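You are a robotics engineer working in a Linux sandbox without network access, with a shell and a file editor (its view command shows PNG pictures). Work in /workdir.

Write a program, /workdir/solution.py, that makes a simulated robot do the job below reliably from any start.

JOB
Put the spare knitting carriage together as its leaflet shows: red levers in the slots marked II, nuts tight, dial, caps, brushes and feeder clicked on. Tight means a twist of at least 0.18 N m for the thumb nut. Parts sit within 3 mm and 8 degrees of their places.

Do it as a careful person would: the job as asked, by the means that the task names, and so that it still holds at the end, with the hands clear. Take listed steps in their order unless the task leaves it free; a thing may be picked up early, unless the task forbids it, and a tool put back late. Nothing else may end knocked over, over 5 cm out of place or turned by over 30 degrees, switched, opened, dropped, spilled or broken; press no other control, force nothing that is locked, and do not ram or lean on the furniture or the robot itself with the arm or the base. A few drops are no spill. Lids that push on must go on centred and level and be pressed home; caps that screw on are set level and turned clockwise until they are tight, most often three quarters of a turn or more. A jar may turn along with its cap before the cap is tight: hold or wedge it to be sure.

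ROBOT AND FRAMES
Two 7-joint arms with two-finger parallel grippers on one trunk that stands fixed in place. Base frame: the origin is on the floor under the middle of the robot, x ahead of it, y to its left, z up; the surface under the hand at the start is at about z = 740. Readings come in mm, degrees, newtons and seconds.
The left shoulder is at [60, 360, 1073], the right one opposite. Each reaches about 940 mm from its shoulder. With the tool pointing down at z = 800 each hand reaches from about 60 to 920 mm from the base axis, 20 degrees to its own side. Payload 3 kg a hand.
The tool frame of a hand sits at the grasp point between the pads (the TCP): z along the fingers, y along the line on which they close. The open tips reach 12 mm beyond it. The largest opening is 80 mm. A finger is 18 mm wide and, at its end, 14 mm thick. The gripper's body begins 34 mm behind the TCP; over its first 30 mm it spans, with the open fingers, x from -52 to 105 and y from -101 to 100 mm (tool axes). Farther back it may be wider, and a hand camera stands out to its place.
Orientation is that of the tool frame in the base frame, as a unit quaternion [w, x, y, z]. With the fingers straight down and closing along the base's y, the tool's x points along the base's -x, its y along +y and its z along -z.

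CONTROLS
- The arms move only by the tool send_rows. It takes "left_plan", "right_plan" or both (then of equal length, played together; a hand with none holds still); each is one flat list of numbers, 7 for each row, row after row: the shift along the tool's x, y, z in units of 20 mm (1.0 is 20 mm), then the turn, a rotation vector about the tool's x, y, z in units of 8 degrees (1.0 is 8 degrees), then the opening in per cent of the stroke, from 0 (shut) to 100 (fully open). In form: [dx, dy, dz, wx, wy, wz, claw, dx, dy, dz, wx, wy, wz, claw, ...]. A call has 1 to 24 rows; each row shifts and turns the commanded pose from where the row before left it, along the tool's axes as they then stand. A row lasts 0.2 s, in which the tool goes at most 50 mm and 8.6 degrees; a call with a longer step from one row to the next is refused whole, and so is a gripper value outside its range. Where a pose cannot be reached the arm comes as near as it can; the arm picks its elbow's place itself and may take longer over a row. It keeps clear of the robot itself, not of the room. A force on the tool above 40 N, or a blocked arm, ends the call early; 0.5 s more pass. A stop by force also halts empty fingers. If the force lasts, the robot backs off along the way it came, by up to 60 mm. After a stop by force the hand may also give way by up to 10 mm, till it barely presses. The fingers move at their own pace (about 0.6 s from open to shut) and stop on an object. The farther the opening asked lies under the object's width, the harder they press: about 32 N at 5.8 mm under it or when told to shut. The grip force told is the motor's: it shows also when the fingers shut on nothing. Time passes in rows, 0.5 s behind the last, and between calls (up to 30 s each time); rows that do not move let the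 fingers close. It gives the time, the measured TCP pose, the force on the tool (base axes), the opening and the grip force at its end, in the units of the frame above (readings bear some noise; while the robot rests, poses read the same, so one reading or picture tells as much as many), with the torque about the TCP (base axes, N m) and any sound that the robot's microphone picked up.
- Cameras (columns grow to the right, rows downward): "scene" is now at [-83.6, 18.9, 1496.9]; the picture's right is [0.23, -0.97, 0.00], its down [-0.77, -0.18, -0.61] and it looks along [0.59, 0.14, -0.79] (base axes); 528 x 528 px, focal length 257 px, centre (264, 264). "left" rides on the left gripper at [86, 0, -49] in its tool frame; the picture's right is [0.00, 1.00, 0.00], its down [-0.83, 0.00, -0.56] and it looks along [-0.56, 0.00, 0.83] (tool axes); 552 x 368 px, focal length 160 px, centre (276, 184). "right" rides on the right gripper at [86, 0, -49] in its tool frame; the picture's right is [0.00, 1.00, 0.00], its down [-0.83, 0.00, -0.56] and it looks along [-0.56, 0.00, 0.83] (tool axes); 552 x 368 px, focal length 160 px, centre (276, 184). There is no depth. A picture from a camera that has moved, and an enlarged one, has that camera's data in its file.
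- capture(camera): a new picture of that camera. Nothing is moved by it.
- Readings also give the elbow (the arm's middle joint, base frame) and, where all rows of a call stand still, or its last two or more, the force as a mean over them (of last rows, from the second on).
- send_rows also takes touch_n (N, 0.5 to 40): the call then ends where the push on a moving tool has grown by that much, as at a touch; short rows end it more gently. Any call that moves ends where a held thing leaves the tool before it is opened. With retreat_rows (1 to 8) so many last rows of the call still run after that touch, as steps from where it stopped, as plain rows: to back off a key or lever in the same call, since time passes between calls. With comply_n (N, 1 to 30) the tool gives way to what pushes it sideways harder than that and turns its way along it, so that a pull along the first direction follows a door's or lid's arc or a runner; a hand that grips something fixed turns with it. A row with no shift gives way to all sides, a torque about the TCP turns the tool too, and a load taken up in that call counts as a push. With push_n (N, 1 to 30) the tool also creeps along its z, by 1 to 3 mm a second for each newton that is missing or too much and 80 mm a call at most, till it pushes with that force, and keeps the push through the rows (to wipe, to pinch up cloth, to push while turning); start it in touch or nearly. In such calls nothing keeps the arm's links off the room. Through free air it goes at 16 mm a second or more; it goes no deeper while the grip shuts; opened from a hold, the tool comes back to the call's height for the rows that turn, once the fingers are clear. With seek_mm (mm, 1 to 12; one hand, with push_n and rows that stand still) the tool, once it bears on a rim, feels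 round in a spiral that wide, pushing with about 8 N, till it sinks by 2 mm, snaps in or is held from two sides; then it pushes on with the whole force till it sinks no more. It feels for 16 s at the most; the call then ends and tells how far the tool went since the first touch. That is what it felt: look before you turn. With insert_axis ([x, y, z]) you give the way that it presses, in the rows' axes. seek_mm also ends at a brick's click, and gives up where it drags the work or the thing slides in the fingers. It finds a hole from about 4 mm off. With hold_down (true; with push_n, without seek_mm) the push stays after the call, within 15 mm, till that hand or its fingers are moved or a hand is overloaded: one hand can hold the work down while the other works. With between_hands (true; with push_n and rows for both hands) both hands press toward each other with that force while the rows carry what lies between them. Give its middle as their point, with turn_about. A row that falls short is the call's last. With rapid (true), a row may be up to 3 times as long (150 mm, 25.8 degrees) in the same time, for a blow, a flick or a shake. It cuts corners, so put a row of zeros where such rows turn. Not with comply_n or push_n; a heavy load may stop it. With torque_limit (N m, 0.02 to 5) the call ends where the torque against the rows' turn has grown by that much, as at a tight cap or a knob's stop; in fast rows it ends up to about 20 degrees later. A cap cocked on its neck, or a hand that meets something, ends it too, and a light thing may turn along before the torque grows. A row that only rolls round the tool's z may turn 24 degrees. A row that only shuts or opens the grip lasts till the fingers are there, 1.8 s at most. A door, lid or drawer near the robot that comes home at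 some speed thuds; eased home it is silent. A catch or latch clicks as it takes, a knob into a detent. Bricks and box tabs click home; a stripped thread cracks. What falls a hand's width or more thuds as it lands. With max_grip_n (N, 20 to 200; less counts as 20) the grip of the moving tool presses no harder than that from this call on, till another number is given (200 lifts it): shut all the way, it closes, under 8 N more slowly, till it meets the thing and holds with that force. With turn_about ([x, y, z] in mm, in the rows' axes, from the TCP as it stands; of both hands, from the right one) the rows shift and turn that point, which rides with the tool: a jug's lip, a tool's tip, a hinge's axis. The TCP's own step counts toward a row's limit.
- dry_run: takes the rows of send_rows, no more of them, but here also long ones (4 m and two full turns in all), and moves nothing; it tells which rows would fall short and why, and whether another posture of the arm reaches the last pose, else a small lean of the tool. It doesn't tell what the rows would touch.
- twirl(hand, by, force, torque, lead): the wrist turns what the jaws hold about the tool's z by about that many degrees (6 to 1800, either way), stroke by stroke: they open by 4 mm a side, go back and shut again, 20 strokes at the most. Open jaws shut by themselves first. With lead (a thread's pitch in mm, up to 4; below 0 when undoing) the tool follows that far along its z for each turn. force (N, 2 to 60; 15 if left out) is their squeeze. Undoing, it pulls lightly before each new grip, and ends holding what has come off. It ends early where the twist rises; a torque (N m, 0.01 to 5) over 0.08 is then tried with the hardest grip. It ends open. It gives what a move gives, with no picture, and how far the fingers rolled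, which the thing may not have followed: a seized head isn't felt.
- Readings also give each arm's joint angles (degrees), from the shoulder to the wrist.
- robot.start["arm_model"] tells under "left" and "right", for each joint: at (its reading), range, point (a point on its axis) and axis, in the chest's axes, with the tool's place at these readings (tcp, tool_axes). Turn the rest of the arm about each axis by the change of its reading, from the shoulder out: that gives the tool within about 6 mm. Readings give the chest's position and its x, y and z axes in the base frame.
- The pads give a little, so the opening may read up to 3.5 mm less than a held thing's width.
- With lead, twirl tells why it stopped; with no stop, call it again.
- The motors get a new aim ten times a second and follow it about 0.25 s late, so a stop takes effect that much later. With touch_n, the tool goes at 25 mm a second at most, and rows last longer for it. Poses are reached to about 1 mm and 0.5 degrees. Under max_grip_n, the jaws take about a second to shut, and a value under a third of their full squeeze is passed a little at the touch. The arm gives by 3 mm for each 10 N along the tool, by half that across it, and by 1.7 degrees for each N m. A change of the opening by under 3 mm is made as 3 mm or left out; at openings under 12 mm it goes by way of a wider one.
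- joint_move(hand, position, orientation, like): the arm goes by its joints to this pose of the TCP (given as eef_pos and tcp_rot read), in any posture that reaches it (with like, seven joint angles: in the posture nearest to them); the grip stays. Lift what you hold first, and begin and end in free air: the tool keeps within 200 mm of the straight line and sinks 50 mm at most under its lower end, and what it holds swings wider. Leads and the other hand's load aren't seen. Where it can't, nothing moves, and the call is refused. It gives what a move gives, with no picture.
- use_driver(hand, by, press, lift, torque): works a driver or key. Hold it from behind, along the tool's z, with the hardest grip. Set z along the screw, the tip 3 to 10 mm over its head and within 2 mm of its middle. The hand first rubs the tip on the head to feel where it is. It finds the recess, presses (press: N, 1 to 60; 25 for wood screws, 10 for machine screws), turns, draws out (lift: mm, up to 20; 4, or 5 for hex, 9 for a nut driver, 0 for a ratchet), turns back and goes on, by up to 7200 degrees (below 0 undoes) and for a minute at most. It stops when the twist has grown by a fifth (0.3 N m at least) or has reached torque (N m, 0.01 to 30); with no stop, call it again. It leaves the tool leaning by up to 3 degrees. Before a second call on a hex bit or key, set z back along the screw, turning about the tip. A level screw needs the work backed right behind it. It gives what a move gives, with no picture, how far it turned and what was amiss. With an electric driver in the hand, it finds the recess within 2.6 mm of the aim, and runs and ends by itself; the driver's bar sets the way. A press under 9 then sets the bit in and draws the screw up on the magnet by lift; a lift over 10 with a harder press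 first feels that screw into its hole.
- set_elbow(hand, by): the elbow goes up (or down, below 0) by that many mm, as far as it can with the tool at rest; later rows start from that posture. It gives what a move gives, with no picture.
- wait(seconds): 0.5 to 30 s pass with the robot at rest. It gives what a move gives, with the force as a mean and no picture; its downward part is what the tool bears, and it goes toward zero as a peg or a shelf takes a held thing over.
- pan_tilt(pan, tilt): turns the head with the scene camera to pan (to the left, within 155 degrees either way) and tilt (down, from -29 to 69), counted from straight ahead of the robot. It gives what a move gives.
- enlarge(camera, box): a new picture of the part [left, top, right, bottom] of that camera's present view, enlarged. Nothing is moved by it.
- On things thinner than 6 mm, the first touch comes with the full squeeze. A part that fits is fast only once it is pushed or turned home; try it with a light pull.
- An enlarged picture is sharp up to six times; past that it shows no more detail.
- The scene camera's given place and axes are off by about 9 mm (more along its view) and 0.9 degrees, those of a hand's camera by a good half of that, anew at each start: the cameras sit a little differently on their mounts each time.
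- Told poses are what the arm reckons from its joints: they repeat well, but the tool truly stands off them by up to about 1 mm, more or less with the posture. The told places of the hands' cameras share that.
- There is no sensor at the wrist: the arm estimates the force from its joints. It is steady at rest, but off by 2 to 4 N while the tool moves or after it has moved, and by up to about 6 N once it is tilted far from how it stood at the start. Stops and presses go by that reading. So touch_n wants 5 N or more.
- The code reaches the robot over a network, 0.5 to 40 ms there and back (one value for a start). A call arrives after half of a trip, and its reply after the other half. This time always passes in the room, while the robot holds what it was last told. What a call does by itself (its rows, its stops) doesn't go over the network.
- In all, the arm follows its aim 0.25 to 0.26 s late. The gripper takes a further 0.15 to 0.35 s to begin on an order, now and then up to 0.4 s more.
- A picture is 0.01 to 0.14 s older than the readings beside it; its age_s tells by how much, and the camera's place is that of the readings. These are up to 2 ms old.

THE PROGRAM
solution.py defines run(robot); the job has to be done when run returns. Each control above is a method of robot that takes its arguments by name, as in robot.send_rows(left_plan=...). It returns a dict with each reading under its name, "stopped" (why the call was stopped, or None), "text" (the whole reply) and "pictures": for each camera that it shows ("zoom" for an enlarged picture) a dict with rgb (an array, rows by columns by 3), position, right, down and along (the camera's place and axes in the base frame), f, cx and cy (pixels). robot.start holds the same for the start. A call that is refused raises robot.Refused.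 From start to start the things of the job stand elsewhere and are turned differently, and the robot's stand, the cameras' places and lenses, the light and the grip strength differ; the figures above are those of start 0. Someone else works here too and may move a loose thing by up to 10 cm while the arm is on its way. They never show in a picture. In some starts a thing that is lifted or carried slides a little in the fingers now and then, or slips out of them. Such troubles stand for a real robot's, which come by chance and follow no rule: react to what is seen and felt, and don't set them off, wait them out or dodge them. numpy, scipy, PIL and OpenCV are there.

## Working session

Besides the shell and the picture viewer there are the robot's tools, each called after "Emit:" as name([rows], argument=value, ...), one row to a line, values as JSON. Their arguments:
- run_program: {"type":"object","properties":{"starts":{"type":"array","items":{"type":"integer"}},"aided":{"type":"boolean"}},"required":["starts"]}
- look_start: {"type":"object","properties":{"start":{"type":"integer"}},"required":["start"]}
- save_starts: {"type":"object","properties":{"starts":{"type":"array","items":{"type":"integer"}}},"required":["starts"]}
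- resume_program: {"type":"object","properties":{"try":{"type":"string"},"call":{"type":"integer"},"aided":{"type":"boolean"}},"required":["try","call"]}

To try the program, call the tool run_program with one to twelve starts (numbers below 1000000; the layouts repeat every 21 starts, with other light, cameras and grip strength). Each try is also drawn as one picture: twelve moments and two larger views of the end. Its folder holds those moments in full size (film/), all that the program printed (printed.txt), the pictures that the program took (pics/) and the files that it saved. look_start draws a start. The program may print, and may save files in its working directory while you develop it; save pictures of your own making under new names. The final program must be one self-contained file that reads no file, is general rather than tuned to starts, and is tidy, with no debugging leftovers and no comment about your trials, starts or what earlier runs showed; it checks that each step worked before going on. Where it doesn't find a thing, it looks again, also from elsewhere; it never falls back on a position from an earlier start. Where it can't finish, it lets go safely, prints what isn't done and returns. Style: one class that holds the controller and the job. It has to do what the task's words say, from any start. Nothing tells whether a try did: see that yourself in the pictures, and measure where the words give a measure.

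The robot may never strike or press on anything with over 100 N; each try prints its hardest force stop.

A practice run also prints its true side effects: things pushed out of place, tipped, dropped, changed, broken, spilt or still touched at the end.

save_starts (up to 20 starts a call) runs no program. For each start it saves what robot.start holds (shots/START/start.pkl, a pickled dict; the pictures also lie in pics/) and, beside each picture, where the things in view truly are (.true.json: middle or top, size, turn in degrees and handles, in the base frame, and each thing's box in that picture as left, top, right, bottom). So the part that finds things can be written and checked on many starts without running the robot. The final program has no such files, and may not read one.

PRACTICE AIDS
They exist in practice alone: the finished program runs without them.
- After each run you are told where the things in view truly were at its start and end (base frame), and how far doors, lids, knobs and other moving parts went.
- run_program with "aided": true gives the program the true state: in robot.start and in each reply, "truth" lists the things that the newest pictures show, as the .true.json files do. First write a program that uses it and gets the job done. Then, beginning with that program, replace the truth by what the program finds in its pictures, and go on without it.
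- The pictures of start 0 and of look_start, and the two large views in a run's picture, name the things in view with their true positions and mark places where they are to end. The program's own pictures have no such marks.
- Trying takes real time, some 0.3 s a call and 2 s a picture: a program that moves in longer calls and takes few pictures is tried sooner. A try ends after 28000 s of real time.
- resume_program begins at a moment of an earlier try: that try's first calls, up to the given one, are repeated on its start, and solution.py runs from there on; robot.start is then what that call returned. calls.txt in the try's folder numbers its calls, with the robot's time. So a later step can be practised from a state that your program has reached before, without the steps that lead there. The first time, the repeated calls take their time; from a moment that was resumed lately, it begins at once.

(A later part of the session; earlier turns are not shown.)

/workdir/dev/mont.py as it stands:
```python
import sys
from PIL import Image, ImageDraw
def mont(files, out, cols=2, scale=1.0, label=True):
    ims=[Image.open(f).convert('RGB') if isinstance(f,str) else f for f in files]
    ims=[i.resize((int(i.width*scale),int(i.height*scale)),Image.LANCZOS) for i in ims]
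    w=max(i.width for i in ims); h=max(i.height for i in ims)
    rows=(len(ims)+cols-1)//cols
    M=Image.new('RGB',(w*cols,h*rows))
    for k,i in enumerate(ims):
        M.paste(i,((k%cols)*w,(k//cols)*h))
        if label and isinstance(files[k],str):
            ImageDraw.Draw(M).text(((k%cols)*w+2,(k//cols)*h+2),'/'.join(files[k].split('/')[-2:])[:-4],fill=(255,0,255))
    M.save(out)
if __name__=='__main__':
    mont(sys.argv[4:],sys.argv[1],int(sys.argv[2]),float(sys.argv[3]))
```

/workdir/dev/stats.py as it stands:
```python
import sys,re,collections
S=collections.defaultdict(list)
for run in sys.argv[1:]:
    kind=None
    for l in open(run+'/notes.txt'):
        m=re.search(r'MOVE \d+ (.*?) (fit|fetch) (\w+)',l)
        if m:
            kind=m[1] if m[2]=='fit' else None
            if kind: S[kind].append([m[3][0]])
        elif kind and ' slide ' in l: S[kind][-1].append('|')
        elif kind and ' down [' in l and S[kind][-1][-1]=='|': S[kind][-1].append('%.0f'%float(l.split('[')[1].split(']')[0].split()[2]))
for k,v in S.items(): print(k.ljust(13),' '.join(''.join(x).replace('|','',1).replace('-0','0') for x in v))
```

Emit:
run_program(starts=[0,1,4,10,14,15,16,19])

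```text
start 0: the program ran to its end; ended at 1224 s after 737 calls; force stops 0; side effects: none; picture: runs/026_start0/film.png
truly, at the start (base frame, mm): raising cam middle [416.0, 254.0, 747.0], turned -22.0 degrees; stitch cam middle [773.0, -198.0, 747.0], turned -87.0 degrees; stitch cam middle [681.0, -240.0, 747.0], turned 146.0 degrees; loose hold lever middle [385.0, 178.0, 756.0], turned 108.0 degrees; loose slip lever middle [481.0, 133.0, 756.0], turned -137.0 degrees; loose hold lever middle [584.0, -265.0, 756.0], turned -127.0 degrees; loose slip lever middle [345.0, -201.0, 756.0], turned 67.0 degrees; carriage cover middle [640.0, 480.0, 759.0], turned 96.0 degrees; dial ring middle [484.0, -67.0, 744.0], turned -177.0 degrees; loose carriage handle middle [836.0, 477.0, 766.0], turned 4.0 degrees; counter tripper middle [653.0, -128.0, 749.0], turned -28.0 degrees; sinker plate middle [366.0, 454.0, 749.0], turned 149.0 degrees; numbered dial middle [840.0, -311.0, 748.0], turned 138.0 degrees; handle cap middle [393.0, -94.0, 748.0], turned 140.0 degrees; handle cap middle [461.0, -233.0, 748.0], turned -3.0 degrees; thumb nut middle [393.0, 86.0, 750.0], turned 41.0 degrees
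truly, at the end (base frame, mm): stitch cam middle [633.0, 185.0, 769.0], turned -90.0 degrees; stitch cam middle [633.0, 113.0, 769.0], turned -90.0 degrees; loose slip lever middle [699.0, 61.0, 778.0], turned -90.0 degrees; loose hold lever middle [630.0, 61.0, 778.0], turned -90.0 degrees; carriage cover middle [663.0, 149.0, 781.0], turned -90.0 degrees; dial ring middle [639.0, 149.0, 790.0], turned -92.0 degrees; loose carriage handle middle [675.0, 149.0, 812.0], turned -90.0 degrees; counter tripper middle [716.0, 149.0, 795.0], turned -90.0 degrees; sinker plate middle [555.0, 150.0, 769.0], turned -90.0 degrees; numbered dial middle [639.0, 149.0, 803.0], turned 117.0 degrees; handle cap middle [675.0, 81.0, 802.0], turned 172.0 degrees; thumb nut middle [568.0, 192.0, 774.0], turned 80.0 degrees; brush wheel middle [545.0, 231.0, 774.0], turned 162.0 degrees; thumb nut middle [568.0, 106.0, 774.0], turned 26.0 degrees; brush wheel middle [544.0, 69.0, 774.0], turned -177.0 degrees; yarn feeder middle [542.0, 150.0, 778.0], turned 56.0 degrees
153  258s TROUBLE fit a slip lever - the fingers did not close well on the slip lever
221  372s DROPPED the cover slipped out of the fingers [612.50 442.80 823.30]
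387  626s DROPPED the sinker plate slipped out of the fingers [380.40 450.90 805.70]
The carriage is put together.

start 1: the program ran to its end; ended at 1217 s after 725 calls; force stops 0; side effects: none; picture: runs/026_start1/film.png
truly, at the start (base frame, mm): raising cam middle [546.0, 39.0, 747.0], turned 146.0 degrees; stitch cam middle [442.0, -243.0, 747.0], turned 166.0 degrees; stitch cam middle [455.0, -165.0, 747.0], turned 26.0 degrees; loose hold lever middle [410.0, 60.0, 756.0], turned -37.0 degrees; loose slip lever middle [539.0, -85.0, 756.0], turned -91.0 degrees; loose hold lever middle [479.0, 44.0, 756.0], turned -87.0 degrees; loose slip lever middle [879.0, -38.0, 756.0], turned 170.0 degrees; carriage cover middle [679.0, 599.0, 759.0], turned 93.0 degrees; dial ring middle [385.0, 145.0, 744.0], turned -16.0 degrees; loose carriage handle middle [864.0, 553.0, 766.0], turned -164.0 degrees; counter tripper middle [725.0, 7.0, 749.0], turned 9.0 degrees; sinker plate middle [410.0, 385.0, 747.0], turned -102.0 degrees; numbered dial middle [296.0, -115.0, 748.0], turned -57.0 degrees; handle cap middle [634.0, -11.0, 748.0], turned 102.0 degrees; handle cap middle [538.0, -151.0, 748.0], turned -28.0 degrees; thumb nut middle [766.0, -143.0, 750.0], turned -36.0 degrees
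truly, at the end (base frame, mm): raising cam middle [694.0, 250.0, 769.0], turned -90.0 degrees; stitch cam middle [634.0, 214.0, 769.0], turned -90.0 degrees; loose slip lever middle [700.0, 337.0, 778.0], turned 90.0 degrees; loose hold lever middle [630.0, 162.0, 778.0], turned -90.0 degrees; loose slip lever middle [700.0, 161.0, 778.0], turned -90.0 degrees; carriage cover middle [664.0, 250.0, 781.0], turned -90.0 degrees; loose carriage handle middle [675.0, 250.0, 812.0], turned 90.0 degrees; counter tripper middle [716.0, 251.0, 795.0], turned -90.0 degrees; sinker plate middle [556.0, 249.0, 769.0], turned -90.0 degrees; numbered dial middle [640.0, 249.0, 803.0], turned 35.0 degrees; handle cap middle [676.0, 317.0, 802.0], turned 105.0 degrees; handle cap middle [676.0, 181.0, 802.0], turned 4.0 degrees; thumb nut middle [569.0, 292.0, 774.0], turned -37.0 degrees; brush wheel middle [545.0, 330.0, 774.0], turned 39.0 degrees; thumb nut middle [569.0, 206.0, 774.0], turned -92.0 degrees; brush wheel middle [545.0, 168.0, 774.0], turned 103.0 degrees
 78  158s TROUBLE fit a stitch cam - the fingers did not close well on the stitch cam
The carriage is put together.

start 4: the program ran to its end; ended at 1534 s after 867 calls; force stops 0; side effects: none; picture: runs/026_start4/film.png
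truly, at the start (base frame, mm): raising cam middle [419.0, 127.0, 747.0], turned -114.0 degrees; stitch cam middle [748.0, -204.0, 747.0], turned 124.0 degrees; stitch cam middle [497.0, -133.0, 747.0], turned 25.0 degrees; loose hold lever middle [758.0, 119.0, 756.0], turned 117.0 degrees; loose slip lever middle [687.0, -182.0, 756.0], turned -99.0 degrees; loose hold lever middle [856.0, -244.0, 756.0], turned 35.0 degrees; loose slip lever middle [811.0, -313.0, 756.0], turned -110.0 degrees; carriage cover middle [687.0, 481.0, 759.0], turned -107.0 degrees; dial ring middle [483.0, -20.0, 744.0], turned -144.0 degrees; loose carriage handle middle [877.0, 497.0, 766.0], turned -107.0 degrees; counter tripper middle [608.0, -63.0, 749.0], turned -165.0 degrees; sinker plate middle [368.0, 350.0, 749.0], turned 90.0 degrees; numbered dial middle [887.0, -117.0, 748.0], turned -11.0 degrees; handle cap middle [583.0, -12.0, 748.0], turned 37.0 degrees; handle cap middle [486.0, 62.0, 748.0], turned -45.0 degrees; thumb nut middle [755.0, 195.0, 750.0], turned 139.0 degrees
truly, at the end (base frame, mm): raising cam middle [693.0, 150.0, 769.0], turned -90.0 degrees; stitch cam middle [633.0, 113.0, 769.0], turned -90.0 degrees; stitch cam middle [633.0, 186.0, 769.0], turned -90.0 degrees; loose hold lever middle [630.0, 61.0, 778.0], turned -90.0 degrees; loose slip lever middle [699.0, 61.0, 778.0], turned -90.0 degrees; loose hold lever middle [630.0, 237.0, 778.0], turned 91.0 degrees; loose slip lever middle [699.0, 237.0, 778.0], turned 91.0 degrees; carriage cover middle [663.0, 149.0, 781.0], turned -90.0 degrees; dial ring middle [639.0, 149.0, 790.0], turned -69.0 degrees; loose carriage handle middle [674.0, 149.0, 812.0], turned -90.0 degrees;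 counter tripper middle [715.0, 150.0, 795.0], turned -90.0 degrees; sinker plate middle [555.0, 150.0, 769.0], turned -90.0 degrees; numbered dial middle [639.0, 150.0, 803.0], turned 49.0 degrees; handle cap middle [675.0, 82.0, 802.0], turned 51.0 degrees; handle cap middle [675.0, 218.0, 802.0], turned -30.0 degrees; thumb nut middle [568.0, 193.0, 774.0], turned 112.0 degrees
721 1175s TROUBLE fit a brush - the fingers did not close well on the brush
737 1200s TROUBLE fit a brush - the fingers cannot get at the brush
753 1244s TROUBLE fit a brush - the fingers cannot get at the brush
769 1288s TROUBLE fit a brush - the fingers cannot get at the brush
785 1327s TROUBLE fit a brush - the fingers cannot get at the brush
801 1365s TROUBLE fit a brush - the fingers cannot get at the brush
817 1407s TROUBLE fit a brush - the fingers cannot get at the brush
833 1447s TROUBLE fit a brush - the fingers cannot get at the brush
849 1482s TROUBLE fit a brush - the fingers cannot get at the brush
865 1519s TROUBLE fit a brush - the fingers cannot get at the brush
Giving up: the fingers cannot get at the brush.
Not done: find the brush, fit a brush.

start 10: the program ran to its end; ended at 1271 s after 765 calls; force stops 0; side effects: none; picture: runs/026_start10/film.png
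truly, at the start (base frame, mm): raising cam middle [480.0, 25.0, 747.0], turned -151.0 degrees; stitch cam middle [442.0, -122.0, 747.0], turned 37.0 degrees; stitch cam middle [411.0, -386.0, 747.0], turned 168.0 degrees; loose hold lever middle [922.0, -377.0, 756.0], turned -175.0 degrees; loose slip lever middle [912.0, -181.0, 756.0], turned -90.0 degrees; loose hold lever middle [692.0, -474.0, 756.0], turned -99.0 degrees; loose slip lever middle [598.0, -356.0, 756.0], turned -7.0 degrees; carriage cover middle [676.0, 347.0, 759.0], turned 74.0 degrees; dial ring middle [361.0, -233.0, 744.0], turned 55.0 degrees; loose carriage handle middle [817.0, 468.0, 766.0], turned -81.0 degrees; counter tripper middle [333.0, -133.0, 749.0], turned 95.0 degrees; sinker plate middle [474.0, 217.0, 747.0], turned 101.0 degrees; numbered dial middle [641.0, -301.0, 748.0], turned 159.0 degrees; handle cap middle [746.0, -384.0, 748.0], turned 95.0 degrees; handle cap middle [498.0, -50.0, 748.0], turned -158.0 degrees; thumb nut middle [576.0, -121.0, 750.0], turned -163.0 degrees
truly, at the end (base frame, mm): raising cam middle [692.0, 50.0, 769.0], turned -90.0 degrees; loose hold lever middle [629.0, -38.0, 778.0], turned -90.0 degrees; loose slip lever middle [698.0, -38.0, 778.0], turned -90.0 degrees; loose hold lever middle [629.0, 137.0, 778.0], turned 90.0 degrees; loose slip lever middle [699.0, 137.0, 778.0], turned 90.0 degrees; carriage cover middle [662.0, 50.0, 781.0], turned -90.0 degrees; dial ring middle [638.0, 50.0, 790.0], turned 144.0 degrees; loose carriage handle middle [674.0, 49.0, 812.0], turned -90.0 degrees; counter tripper middle [714.0, 50.0, 795.0], turned -90.0 degrees; sinker plate middle [555.0, 49.0, 769.0], turned -90.0 degrees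; numbered dial middle [638.0, 49.0, 803.0], turned 124.0 degrees; handle cap middle [674.0, -19.0, 802.0], turned 129.0 degrees; handle cap middle [674.0, 117.0, 802.0], turned 172.0 degrees; thumb nut middle [567.0, 6.0, 774.0], turned -153.0 degrees; brush wheel middle [543.0, 130.0, 774.0], turned -173.0 degrees; thumb nut middle [567.0, 92.0, 774.0], turned -68.0 degrees
370  611s TROUBLE fit a sinker plate - the fingers cannot get at the sinker plate
416  690s DROPPED the nut slipped out of the fingers [573.90 -87.90 808.60]
The carriage is put together.

start 14: the program ran to its end; ended at 1148 s after 691 calls; force stops 0; side effects: none; picture: runs/026_start14/film.png
truly, at the start (base frame, mm): raising cam middle [402.0, 194.0, 747.0], turned 151.0 degrees; stitch cam middle [566.0, -88.0, 747.0], turned -88.0 degrees; stitch cam middle [652.0, -128.0, 747.0], turned -90.0 degrees; loose hold lever middle [560.0, -283.0, 756.0], turned -138.0 degrees; loose slip lever middle [462.0, 205.0, 756.0], turned 86.0 degrees; loose hold lever middle [450.0, -190.0, 756.0], turned 30.0 degrees; loose slip lever middle [468.0, 6.0, 756.0], turned 19.0 degrees; carriage cover middle [659.0, 457.0, 759.0], turned -88.0 degrees; dial ring middle [448.0, -92.0, 744.0], turned -55.0 degrees; loose carriage handle middle [893.0, 518.0, 766.0], turned -160.0 degrees; counter tripper middle [650.0, -211.0, 749.0], turned -9.0 degrees; sinker plate middle [462.0, 386.0, 756.0], turned 175.0 degrees; numbered dial middle [379.0, -196.0, 748.0], turned 130.0 degrees; handle cap middle [757.0, -174.0, 748.0], turned -21.0 degrees; handle cap middle [753.0, -99.0, 748.0], turned 42.0 degrees; thumb nut middle [483.0, 83.0, 750.0], turned -62.0 degrees
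truly, at the end (base frame, mm): raising cam middle [692.0, 200.0, 769.0], turned -90.0 degrees; stitch cam middle [633.0, 237.0, 769.0], turned -91.0 degrees; stitch cam middle [632.0, 165.0, 769.0], turned -90.0 degrees; loose hold lever middle [629.0, 113.0, 778.0], turned -90.0 degrees; loose slip lever middle [698.0, 112.0, 778.0], turned -90.0 degrees; loose hold lever middle [629.0, 289.0, 778.0], turned 90.0 degrees; loose slip lever middle [699.0, 288.0, 778.0], turned 90.0 degrees; carriage cover middle [662.0, 200.0, 781.0], turned -90.0 degrees; dial ring middle [638.0, 200.0, 790.0], turned 21.0 degrees; loose carriage handle middle [674.0, 200.0, 812.0], turned 90.0 degrees; counter tripper middle [715.0, 199.0, 795.0], turned -90.0 degrees; sinker plate middle [555.0, 200.0, 769.0], turned -90.0 degrees; numbered dial middle [639.0, 200.0, 803.0], turned -136.0 degrees; handle cap middle [675.0, 268.0, 802.0], turned 11.0 degrees; handle cap middle [675.0, 132.0, 802.0], turned 72.0 degrees; thumb nut middle [568.0, 157.0, 774.0], turned -64.0 degrees
The carriage is put together.

start 15: the program ran to its end; ended at 1255 s after 750 calls; force stops 0; side effects: none; picture: runs/026_start15/film.png
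truly, at the start (base frame, mm): raising cam middle [459.0, -44.0, 747.0], turned 43.0 degrees; stitch cam middle [480.0, 122.0, 747.0], turned -77.0 degrees; stitch cam middle [398.0, -173.0, 747.0], turned 34.0 degrees; loose hold lever middle [653.0, -265.0, 756.0], turned -86.0 degrees; loose slip lever middle [734.0, -168.0, 756.0], turned 157.0 degrees; loose hold lever middle [854.0, -315.0, 756.0], turned -70.0 degrees; loose slip lever middle [445.0, 44.0, 756.0], turned 19.0 degrees; carriage cover middle [688.0, 453.0, 759.0], turned -90.0 degrees; dial ring middle [543.0, -171.0, 744.0], turned -101.0 degrees; loose carriage handle middle [808.0, 526.0, 766.0], turned -76.0 degrees; counter tripper middle [763.0, -240.0, 749.0], turned 1.0 degrees; sinker plate middle [471.0, 336.0, 747.0], turned -72.0 degrees; numbered dial middle [919.0, -194.0, 748.0], turned 5.0 degrees; handle cap middle [804.0, -111.0, 748.0], turned 7.0 degrees; handle cap middle [653.0, -25.0, 748.0], turned 119.0 degrees; thumb nut middle [586.0, -27.0, 750.0], turned 78.0 degrees
truly, at the end (base frame, mm): stitch cam middle [633.0, 186.0, 769.0], turned -90.0 degrees; loose hold lever middle [630.0, 238.0, 778.0], turned 90.0 degrees; loose slip lever middle [699.0, 62.0, 778.0], turned -91.0 degrees; loose hold lever middle [630.0, 62.0, 778.0], turned -90.0 degrees; carriage cover middle [663.0, 150.0, 781.0], turned -90.0 degrees; dial ring middle [639.0, 149.0, 790.0], turned -24.0 degrees; loose carriage handle middle [675.0, 149.0, 812.0], turned -90.0 degrees; counter tripper middle [715.0, 150.0, 795.0], turned -90.0 degrees; sinker plate middle [555.0, 150.0, 769.0], turned -90.0 degrees; numbered dial middle [639.0, 150.0, 803.0], turned -83.0 degrees; handle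 cap middle [675.0, 82.0, 802.0], turned 64.0 degrees; handle cap middle [675.0, 218.0, 802.0], turned 134.0 degrees; thumb nut middle [568.0, 107.0, 774.0], turned 87.0 degrees; brush wheel middle [544.0, 69.0, 774.0], turned 26.0 degrees; thumb nut middle [568.0, 193.0, 774.0], turned 61.0 degrees; brush wheel middle [545.0, 231.0, 774.0], turned -57.0 degrees
 58  120s TROUBLE fit a stitch cam - the fingers did not close well on the stitch cam
The carriage is put together.

start 16: the program ran to its end; ended at 1481 s after 867 calls; force stops 1, the hardest at 40 N; side effects: none; picture: runs/026_start16/film.png
truly, at the start (base frame, mm): raising cam middle [405.0, 294.0, 747.0], turned -157.0 degrees; stitch cam middle [343.0, -29.0, 747.0], turned -89.0 degrees; stitch cam middle [461.0, 11.0, 747.0], turned 121.0 degrees; loose hold lever middle [871.0, 7.0, 756.0], turned -54.0 degrees; loose slip lever middle [470.0, 237.0, 756.0], turned -34.0 degrees; loose hold lever middle [554.0, -55.0, 756.0], turned -77.0 degrees; loose slip lever middle [497.0, 86.0, 756.0], turned 27.0 degrees; carriage cover middle [608.0, 557.0, 759.0], turned -59.0 degrees; dial ring middle [703.0, -27.0, 744.0], turned 20.0 degrees; loose carriage handle middle [872.0, 593.0, 766.0], turned 34.0 degrees; counter tripper middle [767.0, 50.0, 749.0], turned -150.0 degrees; sinker plate middle [395.0, 533.0, 754.0], turned 119.0 degrees; numbered dial middle [643.0, -139.0, 748.0], turned 70.0 degrees; handle cap middle [498.0, -55.0, 748.0], turned -113.0 degrees; handle cap middle [800.0, -32.0, 748.0], turned 49.0 degrees; thumb nut middle [864.0, -133.0, 750.0], turned 135.0 degrees
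truly, at the end (base frame, mm): raising cam middle [693.0, 249.0, 769.0], turned -90.0 degrees; stitch cam middle [633.0, 213.0, 769.0], turned -90.0 degrees; loose hold lever middle [630.0, 161.0, 778.0], turned -90.0 degrees; loose slip lever middle [699.0, 338.0, 778.0], turned 90.0 degrees; loose hold lever middle [629.0, 337.0, 778.0], turned 90.0 degrees; loose slip lever middle [699.0, 161.0, 778.0], turned -90.0 degrees; carriage cover middle [663.0, 250.0, 781.0], turned -90.0 degrees; dial ring middle [639.0, 250.0, 790.0], turned 82.0 degrees; loose carriage handle middle [675.0, 249.0, 812.0], turned -90.0 degrees; counter tripper middle [715.0, 250.0, 795.0], turned -90.0 degrees; sinker plate middle [556.0, 249.0, 769.0], turned -90.0 degrees; numbered dial middle [639.0, 249.0, 803.0], turned 146.0 degrees; handle cap middle [675.0, 317.0, 802.0], turned -81.0 degrees; handle cap middle [675.0, 181.0, 802.0], turned 65.0 degrees; thumb nut middle [568.0, 292.0, 774.0], turned 147.0 degrees; brush wheel middle [545.0, 168.0, 774.0], turned -42.0 degrees
309  500s DROPPED the handle slipped out of the fingers [687.10 457.10 833.50]
333  549s TROUBLE fit a handle - the fingers did not close well on the handle
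356  598s TROUBLE fit a handle - the fingers did not close well on the handle
406  701s TROUBLE fit a handle - the fingers did not close well on the handle
The carriage is put together.

start 19: the program ran to its end; ended at 1405 s after 821 calls; force stops 0; side effects: none; picture: runs/026_start19/film.png
truly, at the start (base frame, mm): raising cam middle [761.0, -137.0, 747.0], turned -169.0 degrees; stitch cam middle [708.0, -296.0, 747.0], turned -9.0 degrees; stitch cam middle [446.0, -68.0, 747.0], turned 85.0 degrees; loose hold lever middle [830.0, -100.0, 756.0], turned -124.0 degrees; loose slip lever middle [653.0, -106.0, 756.0], turned 163.0 degrees; loose hold lever middle [791.0, -203.0, 756.0], turned -26.0 degrees; loose slip lever middle [601.0, -155.0, 756.0], turned 161.0 degrees; carriage cover middle [735.0, 493.0, 759.0], turned -83.0 degrees; dial ring middle [694.0, -205.0, 744.0], turned 28.0 degrees; loose carriage handle middle [926.0, 454.0, 766.0], turned 169.0 degrees; counter tripper middle [626.0, -256.0, 749.0], turned 152.0 degrees; sinker plate middle [460.0, 244.0, 747.0], turned 14.0 degrees; numbered dial middle [527.0, -188.0, 748.0], turned -90.0 degrees; handle cap middle [718.0, -77.0, 748.0], turned -8.0 degrees; handle cap middle [512.0, 66.0, 748.0], turned -35.0 degrees; thumb nut middle [901.0, -190.0, 750.0], turned -52.0 degrees
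truly, at the end (base frame, mm): raising cam middle [743.0, 149.0, 769.0], turned -90.0 degrees; stitch cam middle [683.0, 114.0, 769.0], turned -90.0 degrees; loose hold lever middle [680.0, 62.0, 778.0], turned -90.0 degrees; loose slip lever middle [749.0, 237.0, 778.0], turned 90.0 degrees; loose hold lever middle [680.0, 237.0, 778.0], turned 90.0 degrees; loose slip lever middle [750.0, 61.0, 778.0], turned -90.0 degrees; carriage cover middle [713.0, 149.0, 781.0], turned -90.0 degrees; dial ring middle [689.0, 149.0, 790.0], turned -19.0 degrees; loose carriage handle middle [725.0, 150.0, 812.0], turned 90.0 degrees; counter tripper middle [766.0, 149.0, 795.0], turned -90.0 degrees; sinker plate middle [606.0, 150.0, 769.0], turned -90.0 degrees; numbered dial middle [689.0, 149.0, 803.0], turned -14.0 degrees; handle cap middle [726.0, 81.0, 802.0], turned -5.0 degrees; handle cap middle [725.0, 217.0, 802.0], turned -24.0 degrees; thumb nut middle [618.0, 192.0, 774.0], turned -39.0 degrees; brush wheel middle [595.0, 231.0, 774.0], turned 89.0 degrees
 84  161s DROPPED the stitch cam slipped out of the fingers [683.60 113.40 793.50]
196  361s DROPPED the hold lever slipped out of the fingers [661.40 226.50 832.40]
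The carriage is put together.
```

```bash
cd /workdir && rm -rf dev/src_v3 && cp -r src dev/src_v3 && awk '$1>=690 && $1<=756' runs/026_start4/notes.txt | cut -c1-230; grep stock runs/026_start4/notes.txt; python3 dev/stats.py runs/026*
```

```text
691 1130s sight score 0.73 share 0.71 moved [0.38 -0.63 -0.13] tilt 0.01
695 1137s closed 14.80 of 16 at [-0.25 0.18 0.21] F [1.50 -0.10 1.10] 37.60
696 1137s held [0.57 0.75] vs plan [1.06 -0.18 -0.70] [-0.15 -1.31 -0.05]
700 1145s slide 1.73 [-0.98 -0.04 0.31] [-0.35 4.77 0.27] scores 1.55 [1.40 1.36 1.33 1.37 0.87 0.84 0.92] width 14.80
701 1145s carriage [0.34 -1.94 -0.05] 0.10 share 0.68
702 1145s pin [-1.02 2.20 -0.01] share 0.95
704 1151s down [0.09 -0.75 1.74] F [-0.50 1.10 6.80] w 14.80  
705 1153s down [-0.11 -1.25 0.04] F [-0.70 1.70 1.60] w 14.80 touch heard: snap
709 1157s seated [-0.53 0.17] 0.22 share 0.71 score 0.56
709 1157s MOVE 19 brush fit right cost 2.08 [0 0 0] from [633.54 -270.75 740.76] to [543.24 68.55 764.67] tilts 0.01 0.01
714 1164s sight score 0.76 share 0.62 moved [0.28 0.03 0.08] tilt 0.02
718 1171s closed 0.00 of 16 at [0.38 -0.28 -0.24] F [-1.90 0.90 -0.20] 28.10
718 1171s bad grasp None [0.38 -0.28 -0.24]
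721 1175s TROUBLE fit a brush - the fingers did not close well on the brush
728 1178s leads brush [[0.98 176.27 563.30 -215.91 742.53] [0.98 175.39 563.25 -216.29 743.43] [0.97 175.36 563.13 -216.28 743.51] [0.97 143.67 564.64 -211.80 744.09]]
732 1188s leads brush [[0.86 177.82 563.92 -214.66 737.12] [0.82 177.90 563.92 -214.59 736.85]]
737 1200s leads brush [[0.88 179.31 564.00 -213.94 735.87] [0.87 178.43 563.91 -214.01 735.74]]
737 1200s   start 0.86 share 0.79 tilt 178.37 [563.94 -214.05 735.76]
737 1200s   start 0.87 share 0.80 tilt 178.92 [564.01 -213.98 735.86]
737 1200s   start 0.86 share 0.79 tilt 178.92 [564.02 -214.03 735.82]
737 1200s   start 0.87 share 0.79 tilt 178.26 [563.95 -214.04 735.74]
737 1200s   start 0.87 share 0.81 tilt 178.58 [563.96 -214.05 735.78]
737 1200s   start 0.86 share 0.80 tilt 178.54 [563.91 -214.04 735.72]
737 1200s   start 0.87 share 0.81 tilt 178.95 [563.96 -213.99 735.76]
737 1200s   start 0.87 share 0.81 tilt 178.43 [563.91 -214.04 735.72]
737 1200s   start 0.86 share 0.80 tilt 178.44 [563.90 -214.05 735.70]
737 1200s   start 0.87 share 0.82 tilt 178.36 [563.92 -214.04 735.70]
737 1200s LOCATED brush 0.87 tilt 178.58 yaw -169.20 [563.96 -214.05 749.66]
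737 1200s TROUBLE fit a brush - the fingers cannot get at the brush
744 1222s leads brush [[0.98 132.97 565.51 -213.17 745.51] [0.97 179.04 560.34 -214.45 743.63] [0.96 133.35 565.37 -213.08 745.57] [0.95 179.62 560.39 -214.36 743.48]]
748 1233s leads brush [[0.91 178.35 563.88 -213.87 735.32] [0.88 178.77 563.91 -213.79 735.30]]
753 1244s leads brush [[0.89 178.28 563.90 -213.89 735.33] [0.88 178.18 563.89 -213.86 735.29]]
753 1244s   start 0.88 share 0.84 tilt 178.17 [563.90 -213.89 735.31]
753 1244s   start 0.89 share 0.84 tilt 178.32 [563.91 -213.88 735.34]
753 1244s   start 0.90 share 0.87 tilt 177.92 [563.90 -213.90 735.27]
753 1244s   start 0.89 share 0.85 tilt 178.38 [563.90 -213.88 735.34]
753 1244s   start 0.89 share 0.85 tilt 178.28 [563.91 -213.88 735.34]
753 1244s   start 0.89 share 0.85 tilt 178.09 [563.89 -213.86 735.29]
753 1244s   start 0.88 share 0.83 tilt 178.07 [563.90 -213.86 735.28]
753 1244s   start 0.88 share 0.83 tilt 178.04 [563.89 -213.86 735.29]
753 1244s   start 0.87 share 0.83 tilt 178.34 [563.91 -213.84 735.32]
753 1244s   start 0.88 share 0.84 tilt 178.07 [563.91 -213.86 735.27]
753 1244s LOCATED brush 0.90 tilt 177.92 yaw 171.81 [563.90 -213.90 749.74]
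753 1244s TROUBLE fit a brush - the fingers cannot get at the brush
 45   66s stock 20 ring(483,-19) cap(485,62) stitch cam(747,-204) raising cam(418,126) stitch cam(496,-132) nut(639,-211) cap(583,-12) dial(886,-118) hold lever(856,-244) tripper(606,-55) sinker plate(356,350) nut(755,193) slip lever(811,-313) hold lever(758,119) slip lever(686,-182) brush(491,-243) brush(634,-271) cover(665,487) handle(878,496) feeder(725,-152)
stitch cam    r0 r0 l0 l l0 r-1 l0 l0 l0 l l0 l0 l0 l0 l0 r l0 l0 r-1
raising cam   l0 l0 l0 l0 l0 l0 l0 l0
hold lever    l0 r0 l0 l0 r1 r-1 l0 r0 l0 r-1 l0 l0 l l0 r-1 r-1 l0
slip lever    l l0 l0 l0 l0 r0 r-1 l0 l0 l1 r0 l0 l0 l0 l0 l0 r-1
cover         l l1 l1 l l1 l1 l1 l1 l1 l1
tripper       l0 l0 l0 l0 r-1 l0 l-1 l0
ring          l0 l0 l0 l0 l0 l0 r0 l0
dial          r2 l2 r7|1 l2 r1 l2 l2 l2
handle        l1 l1 l1 l1 l1 l l1 l1 l1
cap           l2 l2 l2 l2 l1 r1 l2 r2 l2 r1 l1 r1 l2 l2 l2 l1
sinker plate  l l1 l1 l0 l0 l0 l-1 l0 l-1
nut           l0 l0 l0 l l0 l l0 r0 l0 l l0 l0 r-1 l0 l0 l0 l0 r-1 l0
feeder        l2 l2 r1 r1 r1 l1 r1 r1
brush         l1 r7|7 l9|7 r1 r6|7 r7|7 l1 r2 r2 r8|8 l7|7 r1 l2 r1 l2 r
```

```bash
cd /workdir && awk '$1>=290 && $1<=440' runs/026_start16/notes.txt | cut -c1-210
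```

```text
292  474s closed 16.40 of 17.60 at [-0.20 0.43 -0.85] F [-1.60 1.30 -2.90] 27.40
295  482s put down [0.99 -0.14 0.41] [-2.50 1.50 2.80] 16.40  stops so far: 1, the hardest at 40 N
299  488s MOVE 11 handle fit left cost 1.99 [0 0 0] from [695.00 620.00 740.20] to [674.79 249.89 786.20] tilts 0.00 0.02
302  491s sight score 0.64 share 0.89 moved [0.76 0.49 0.51] tilt 0.03
306  497s closed 16.10 of 17.60 at [0.33 -0.17 -0.30] F [-0.60 1.10 0.20] 26.90
307  497s held [0.91 0.93] vs plan [0.12 0.02 -0.10] [-0.09 0.06 -0.05]
309  500s DROPPED the handle slipped out of the fingers [687.10 457.10 833.50]
318  505s leads handle [[0.80 94.93 694.42 517.89 750.99] [0.37 95.48 681.50 355.83 796.04] [0.37 97.53 809.07 485.76 769.38] [0.36 98.09 803.17 382.95 775.19]]
321  521s leads handle [[0.79 95.00 694.50 517.83 750.50]]
325  530s leads handle [[0.81 95.08 694.41 517.85 750.45]]
325  530s   start 0.81 share 0.92 tilt 95.09 [694.41 517.85 750.45]
325  530s   start 0.36 share 0.34 tilt 10.55 [691.43 502.83 766.17]
325  530s   start 0.36 share 0.33 tilt 12.19 [690.36 502.65 763.34]
325  530s   start 0.23 share 0.25 tilt 86.06 [694.44 510.89 751.47]
325  530s   start 0.81 share 0.92 tilt 95.09 [694.41 517.84 750.45]
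325  530s LOCATED handle 0.81 tilt 95.09 yaw 90.34 [694.41 517.84 750.69]
325  530s MOVE 11 handle fetch left cost 47.73 [-28.00 48.00 -19.09 59.98] from [694.56 491.75 753.01] to [670.05 561.43 744.12] tilts 95.09 19.09
328  541s sight score 0.65 share 0.87 moved [-0.30 -0.28 -0.14] tilt 94.97
330  545s bad grasp touch stops so far: 1, the hardest at 40 N [0.45 0.20 13.68]
333  549s TROUBLE fit a handle - the fingers did not close well on the handle
340  553s leads handle [[0.83 95.76 693.95 517.71 752.01] [0.43 4.56 823.49 503.32 757.87] [0.42 101.29 793.50 429.36 781.74] [0.32 95.94 629.85 456.29 757.89]]
343  566s leads handle [[0.83 95.10 694.26 517.77 751.02]]
347  575s leads handle [[0.83 95.15 694.46 517.99 750.52]]
347  575s   start 0.83 share 0.91 tilt 95.13 [694.46 517.99 750.51]
347  575s   start 0.36 share 0.33 tilt 15.86 [693.56 508.40 756.63]
347  575s   start 0.36 share 0.33 tilt 9.50 [693.86 505.52 756.88]
347  575s   start 0.22 share 0.25 tilt 81.04 [694.27 509.24 752.31]
347  575s   start 0.83 share 0.91 tilt 95.14 [694.46 517.98 750.51]
347  575s LOCATED handle 0.83 tilt 95.13 yaw 90.38 [694.46 517.99 750.64]
347  575s MOVE 11 handle fetch left cost 57.75 [30.00 -28.00 37.13 59.81] from [694.63 491.89 752.98] to [670.10 554.19 747.44] tilts 95.13 37.13
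351  591s sight score 0.72 share 0.94 moved [-0.20 -0.54 0.43] tilt 95.10
353  595s bad grasp touch stops so far: 1, the hardest at 40 N [0.33 0.03 12.48]
356  598s TROUBLE fit a handle - the fingers did not close well on the handle
363  602s leads handle [[0.84 95.74 694.13 517.54 751.87] [0.42 106.04 792.75 429.51 780.81] [0.42 4.76 822.67 503.17 759.61] [0.33 95.27 631.53 454.27 751.51]]
366  615s leads handle [[0.81 94.96 694.58 517.52 750.41]]
370  624s leads handle [[0.83 95.03 694.62 517.68 750.02]]
370  624s   start 0.83 share 0.91 tilt 95.03 [694.62 517.68 750.02]
370  624s   start 0.38 share 0.33 tilt 11.70 [693.74 506.60 757.20]
370  624s   start 0.37 share 0.34 tilt 9.67 [694.00 505.05 756.14]
370  624s   start 0.20 share 0.18 tilt 83.06 [693.71 507.53 751.94]
370  624s   start 0.83 share 0.91 tilt 95.03 [694.62 517.68 750.02]
370  624s LOCATED handle 0.83 tilt 95.03 yaw 90.45 [694.62 517.68 750.75]
370  624s MOVE 11 handle fetch left cost 76.72 [-22.00 44.00 -29.03 58.61] from [694.82 491.59 753.05] to [670.10 557.29 746.02] tilts 95.03 29.03
373  637s sight score 0.68 share 0.89 moved [-0.02 -0.18 -0.32] tilt 95.14
377  644s closed 9.30 of 10.40 at [0.55 -0.19 0.06] F [-0.10 2.00 -1.20] 27.60
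380  652s put down [0.30 -0.45 -0.12] [1.60 -0.70 2.80] 9.30  stops so far: 1, the hardest at 40 N
391  662s leads handle [[0.81 95.30 666.43 580.32 750.45] [0.26 97.07 761.35 592.51 732.19] [0.26 3.08 737.60 530.70 761.21] [0.24 7.42 799.52 548.59 766.51]]
394  673s leads handle [[0.84 95.11 666.34 580.19 750.68]]
398  682s leads handle [[0.82 95.07 666.24 580.37 750.17]]
398  682s   start 0.82 share 0.90 tilt 95.06 [666.24 580.37 750.17]
398  682s   start 0.38 share 0.34 tilt 15.09 [667.49 570.62 756.94]
398  682s   start 0.37 share 0.34 tilt 15.59 [666.50 570.47 756.66]
398  682s   start 0.18 share 0.17 tilt 81.89 [669.02 571.36 754.46]
398  682s   start 0.82 share 0.90 tilt 95.07 [666.24 580.37 750.17]
398  682s LOCATED handle 0.82 tilt 95.06 yaw 102.42 [666.24 580.37 750.69]
398  682s MOVE 11 handle fetch left cost 47.57 [-28.00 48.00 -19.06 59.98] from [671.85 554.88 753.01] to [691.71 612.10 744.11] tilts 95.06 19.06
401  693s sight score 0.74 share 0.85 moved [-0.04 -0.38 -0.40] tilt 95.14
403  697s bad grasp touch stops so far: 1, the hardest at 40 N [0.22 0.25 13.47]
406  701s TROUBLE fit a handle - the fingers did not close well on the handle
413  705s leads handle [[0.78 95.10 667.00 580.49 751.26] [0.26 7.74 736.35 530.85 757.39] [0.22 99.64 584.72 562.70 750.76] [0.21 7.23 799.76 546.94 768.26]]
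416  716s leads handle [[0.82 95.05 667.21 580.73 750.79]]
420  724s leads handle [[0.80 95.06 667.17 580.89 750.39]]
420  724s   start 0.80 share 0.87 tilt 95.05 [667.17 580.89 750.39]
420  724s   start 0.37 share 0.34 tilt 9.12 [669.56 567.41 757.01]
420  724s   start 0.34 share 0.30 tilt 16.06 [666.31 570.16 768.25]
420  724s   start 0.22 share 0.23 tilt 86.78 [669.07 571.49 751.23]
420  724s   start 0.80 share 0.87 tilt 95.05 [667.17 580.89 750.39]
420  724s LOCATED handle 0.80 tilt 95.05 yaw 101.86 [667.17 580.89 750.69]
420  724s MOVE 11 handle fetch left cost 47.59 [-28.00 48.00 -19.05 59.98] from [672.53 555.35 752.99] to [696.76 611.63 744.11] tilts 95.05 19.05
423  735s sight score 0.77 share 0.77 moved [-0.19 -0.39 -0.05] tilt 95.07
427  742s closed 9.30 of 10.40 at [0.06 0.24 0.34] F [-0.40 2.30 -0.40] 26.40
430  750s put down [-0.10 -0.13 0.04] [1.40 -0.60 3.40] 9.30  stops so far: 1, the hardest at 40 N
440  760s leads handle [[0.69 9.56 696.41 606.02 765.61] [0.36 13.55 615.02 592.05 787.42] [0.24 16.38 809.32 543.49 753.46]]
```

```bash
cd /workdir && for r in runs/026*; do echo $r; awk '/MOVE .* brush fit/{p=1} p' $r/notes.txt | grep -v "leads\|start\|sight\|closed\|LOCATED\|TROUBLE\|twisted\|put down" | sed 's/stops so far.*//; s/scores.*//; s/it sank and bears again.*touch:/SEEK/; s/from.*//; s/F \[[^]]*\]//' | cut -c11-140; done | head -150; grep -n "hardest" runs/026_start16/notes.txt | head -2 | cut -c1-200
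```

```text
runs/026_start0
MOVE 18 brush fit left cost 0.15 [0 0 0] 
held [0.80 0.81] vs plan [-0.65 0.05 0.30] [-0.13 0.13 0.39]
slide 1.62 [0.35 -0.05 1.38] [0.09 0.57 0.18] 
carriage [0.01 -0.30 -1.00] 0.13 share 0.85
pin [1.64 -1.50 0.01] share 0.44
down [-0.42 0.26 1.34]  w 14.90  
down [-0.42 0.06 -1.96]  w 15.20 touch heard: snap
seated [-0.29 1.39] 0.19 share 0.73 score 0.60
MOVE 19 brush fetch right cost 46.78 [-28 -14 0] 
MOVE 19 brush fit right cost 2.19 [0 0 0] 
held [0.58 0.85] vs plan [-0.58 -0.10 0.20] [-0.21 0.50 0.92]
slide 0.24 [0.16 0.03 0.04] [0.15 -0.51 -0.09] 
carriage [-0.43 1.87 0.10] -0.02 share 0.57
pin [0.28 -1.75 -0.00] share 0.88
down [-0.21 0.89 7.13]  w 15.20 touch 
slide 0.28 [0.15 0.02 0.08] [0.04 -0.75 -0.06] 
carriage [0.37 0.46 0.04] 0.06 share 0.73
pin [0.16 -2.48 -0.01] share 0.86
down [-0.28 1.22 7.13]  w 15.20 touch 
down [-1.08 1.62 1.23]  w 15.20  SEEK [-0.6, 0.6, -6.1]
down [-0.88 2.02 -0.57]  w 15.20 touch heard: snap
seated [0.08 -1.16] -0.03 share 0.65 score 0.59
END real 1626.25 cpu 191.46
runs/026_start1
MOVE 18 brush fit left cost 0.11 [0 0 0] 
held [0.81 0.81] vs plan [-0.83 0.16 0.45] [-0.01 0.48 -0.86]
slide 0.24 [0.06 0.03 0.09] [0.05 -0.52 0.11] 
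carriage [0.32 -0.82 -0.15] 0.19 share 0.69
pin [-1.26 1.18 -0.00] share 0.98
down [-0.41 -0.03 8.62]  w 15.10 touch 
slide 0.41 [0.00 0.01 0.13] [0.03 -0.89 0.16] 
carriage [0.11 -0.15 -0.36] 0.04 share 0.74
pin [-1.48 1.50 -0.00] share 0.97
down [0.65 -0.63 7.22]  w 15.10 touch 
down [2.05 -1.93 1.32]  w 15.10  SEEK [1.2, -1.4, -6.0]
down [2.35 -2.43 -0.68]  w 15.10 touch heard: snap
seated [0.00 -0.39] -0.35 share 0.76 score 0.61
MOVE 19 brush fit right cost 12.21 [-8 0 0] 
held [0.70 0.69] vs plan [-0.89 0.00 0.01] [-0.05 1.07 0.23]
slide 1.01 [-0.29 -0.22 0.32] [0.23 -1.56 -0.10] 
carriage [-0.44 0.62 -0.29] -0.06 share 0.61
pin [0.10 -0.50 -0.00] share 0.46
down [-0.07 -0.17 1.06]  w 15.10  
down [0.03 -0.07 -0.44]  w 15.10 touch heard: snap
seated [0.38 -1.05] -0.11 share 0.72 score 0.52
END real 1634.73 cpu 155.07
runs/026_start10
MOVE 18 brush fit right cost 2.07 [0 0 0] 
held [0.77 0.83] vs plan [-0.83 0.26 0.81] [-0.20 0.23 -1.25]
slide 0.21 [-0.10 0.03 0.10] [0.01 -0.19 0.06] 
carriage [0.06 0.54 0.32] -0.06 share 0.69
pin [0.02 -1.89 -0.00] share 1.00
down [-0.32 1.21 6.49]  w 14.90 touch 
slide 0.26 [-0.04 0.03 0.04] [-0.01 -0.56 0.09] 
carriage [0.03 -0.34 -0.12] -0.11 share 0.67
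pin [0.04 -1.92 -0.00] share 0.91
down [-0.56 1.08 6.79]  w 14.90 touch 
down [-0.86 1.88 0.69]  w 14.90  SEEK [-0.6, 0.6, -6.1]
down [-0.86 2.38 -1.11]  w 14.90 touch heard: snap
seated [-0.29 -0.06] 0.16 share 0.56 score 0.74
MOVE 19 brush fit right cost 23.49 [-16 0 0] 
held [0.71 0.81] vs plan [1.80 0.40 -0.55] [-0.00 -1.90 0.85]
slide 1.46 [-0.24 0.03 0.88] [0.07 2.82 0.09] 
carriage [-0.52 -0.66 0.22] 0.03 share 0.69
pin [-0.32 -2.24 -0.01] share 0.96
down [0.22 -0.36 7.47]  w 14.90 touch 
slide 0.30 [-0.23 0.09 0.15] [0.25 0.14 -0.15] 
carriage [0.07 -0.00 0.37] 0.05 share 0.69
pin [-0.40 -2.21 -0.01] share 0.69
down [-0.28 -0.68 7.37]  w 14.90 touch 
down [-1.68 -0.88 1.37]  w 14.90  SEEK [-1.9, -1.7, 0.2]
down [-1.18 -0.88 0.07]  w 14.90 touch heard: snap
seated [-0.01 0.17] -0.44 share 0.74 score 0.55
END real 1678.44 cpu 162.25
runs/026_start14
MOVE 18 brush fit left cost 0.24 [0 0 0] 
held [0.72 0.87] vs plan [-0.07 -0.26 1.16] [0.61 0.66 -1.07]
slide 0.48 [-0.19 0.01 0.15] [-0.39 -0.52 -0.20] 
carriage [-0.41 -0.42 0.08] 0.23 share 0.61
pin [-0.62 1.19 -0.00] share 0.91
down [0.40 -1.02 1.24]  w 15.00  
down [0.30 -1.22 -0.16]  w 15.00 touch heard: snap
seated [-0.51 -0.31] -0.37 share 0.77 score 0.58
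MOVE 19 brush fit right cost 13.44 [-8 0 0] 
held [0.67 0.78] vs plan [1.41 -0.36 -1.35] [-0.10 -0.95 1.00]
slide 0.61 [-0.11 0.15 -0.12] [-0.32 -1.24 0.49] 
carriage [0.07 0.63 0.88] 0.01 share 0.77
pin [-0.06 -2.72 -0.01] share 0.91
down [0.47 1.02 1.81]  w 15.10  
down [-0.03 0.22 0.71]  w 15.10 touch heard: snap
seated [0.27 -0.98] 0.06 share 0.75 score 0.57
END real 1554.72 cpu 141.83
runs/026_start15
MOVE 18 brush fit right cost 2.12 [0 0 0] 
held [0.63 0.79] vs plan [1.54 0.09 -0.03] [-0.44 -0.62 -0.11]
slide 0.21 [0.00 -0.07 0.06] [-0.19 0.37 0.20] 
carriage [-0.23 -0.89 -0.34] -0.15 share 0.75
pin [0.06 -2.24 -0.00] share 1.00
down [-0.16 0.34 1.71]  w 14.80  
down [-0.16 0.84 -0.19]  w 14.80  heard: snap
seated [0.48 -0.07] -0.43 share 0.64 score 0.71
MOVE 19 brush fit right cost 17.01 [-16 0 0] 
held [0.67 0.76] vs plan [2.13 0.08 -0.40] [-0.35 -0.42 -0.16]
slide 0.22 [0.06 -0.04 -0.06] [-0.36 0.18 -0.03] 
carriage [0.36 0.46 0.40] -0.16 share 0.58
pin [0.16 0.17 0.00] share 0.35
down [-0.35 0.00 8.46]  w 15.20 touch 
slide 0.48 [0.04 -0.01 -0.05] [-0.24 0.99 -0.02] 
carriage [0.25 0.21 0.26] -0.11 share 0.58
pin [0.22 0.44 -0.00] share 0.40
down [-0.21 -0.31 8.06]  w 15.20 touch 
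down [-0.41 -0.41 1.96]  w 15.20  SEEK [-0.2, -0.3, -6.1]
down [-0.61 -0.61 -1.54]  w 15.20 touch heard: snap
seated [0.01 0.21] -0.39 share 0.75 score 0.54
END real 1622.11 cpu 162.18
runs/026_start16
MOVE 18 brush fit left cost 0.14 [0 0 0] 
held [0.76 0.81] vs plan [-0.58 -0.09 0.46] [0.09 0.63 -0.29]
slide 0.37 [-0.27 0.04 0.15] [0.10 0.38 -0.00] 
carriage [0.28 -0.46 -0.32] -0.12 share 0.71
pin [-0.14 0.50 0.00] share 0.44
down [0.03 0.04 6.54]  w 15.20 touch 
slide 0.45 [-0.35 0.06 0.16] [-0.13 0.42 0.06] 
carriage [0.26 -0.09 -0.12] -0.06 share 0.81
pin [-0.23 0.43 0.00] share 0.44
down [-0.33 -0.07 6.64]  w 15.20 touch 
down [-0.53 -0.27 0.74]  w 15.20  SEEK [-0.2, 0.0, -5.8] | 
down [-0.63 0.03 -0.86]  w 15.20 touch heard: snap | 
seated [-0.88 0.62] -0.27 share 0.71 score 0.61
MOVE 19 brush fit right cost 2.08 [0 0 0] 
held [0.62 0.73] vs plan [0.49 0.39 0.15] [0.24 -0.14 -0.82]
slide 0.68 [0.37 -0.08 -0.23] [-0.34 0.52 -0.31] 
carriage [0.28 1.60 0.25] 0.29 share 0.74
pin [0.19 -2.23 -0.00] share 0.82
down [-0.83 -0.10 1.11]  w 15.20  
down [-0.83 0.60 -0.19]  w 15.20 touch heard: snap | 
seated [0.41 -1.39] -0.09 share 0.69 score 0.56
END real 1841.29 cpu 254.82
runs/026_start19
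MOVE 18 brush fit left cost 0.06 [0 0 0] 
held [0.63 0.77] vs plan [0.92 -0.19 -0.37] [0.20 -0.63 0.83]
slide 1.77 [-0.77 0.01 0.27] [0.21 5.81 -0.20] 
carriage [-0.25 -0.78 -0.09] -0.17 share 0.82
pin [-0.68 1.31 -0.00] share 0.86
down [0.38 0.26 2.02]  w 15.20  
down [0.38 -0.44 -0.28]  w 15.20 touch heard: snap
seated [0.37 0.09] 0.17 share 0.72 score 0.56
MOVE 19 brush fit right cost 2.23 [0 0 0] 
held [0.72 0.79] vs plan [1.10 0.29 -0.44] [-0.08 -1.16 -0.68]
110:280  455s down [0.18 0.30 1.62] F [-1.80 2.70 6.60] w 43.10  stops so far: 1, the hardest at 40 N
111:281  457s down [0.88 0.00 -0.58] F [-3.00 2.10 3.30] w 43.10 touch heard: snap | stops so far: 1, the hardest at 40 N
```

```bash
cd /workdir && python3 dev/mont.py /tmp/m.png 3 1 runs/026_start4/f737.jpg runs/026_start4/f732.jpg runs/026_start4/f702.jpg runs/026_start16/f325.jpg runs/026_start16/f328.jpg runs/026_start4/f700.jpg
```

```text
(no output)
```

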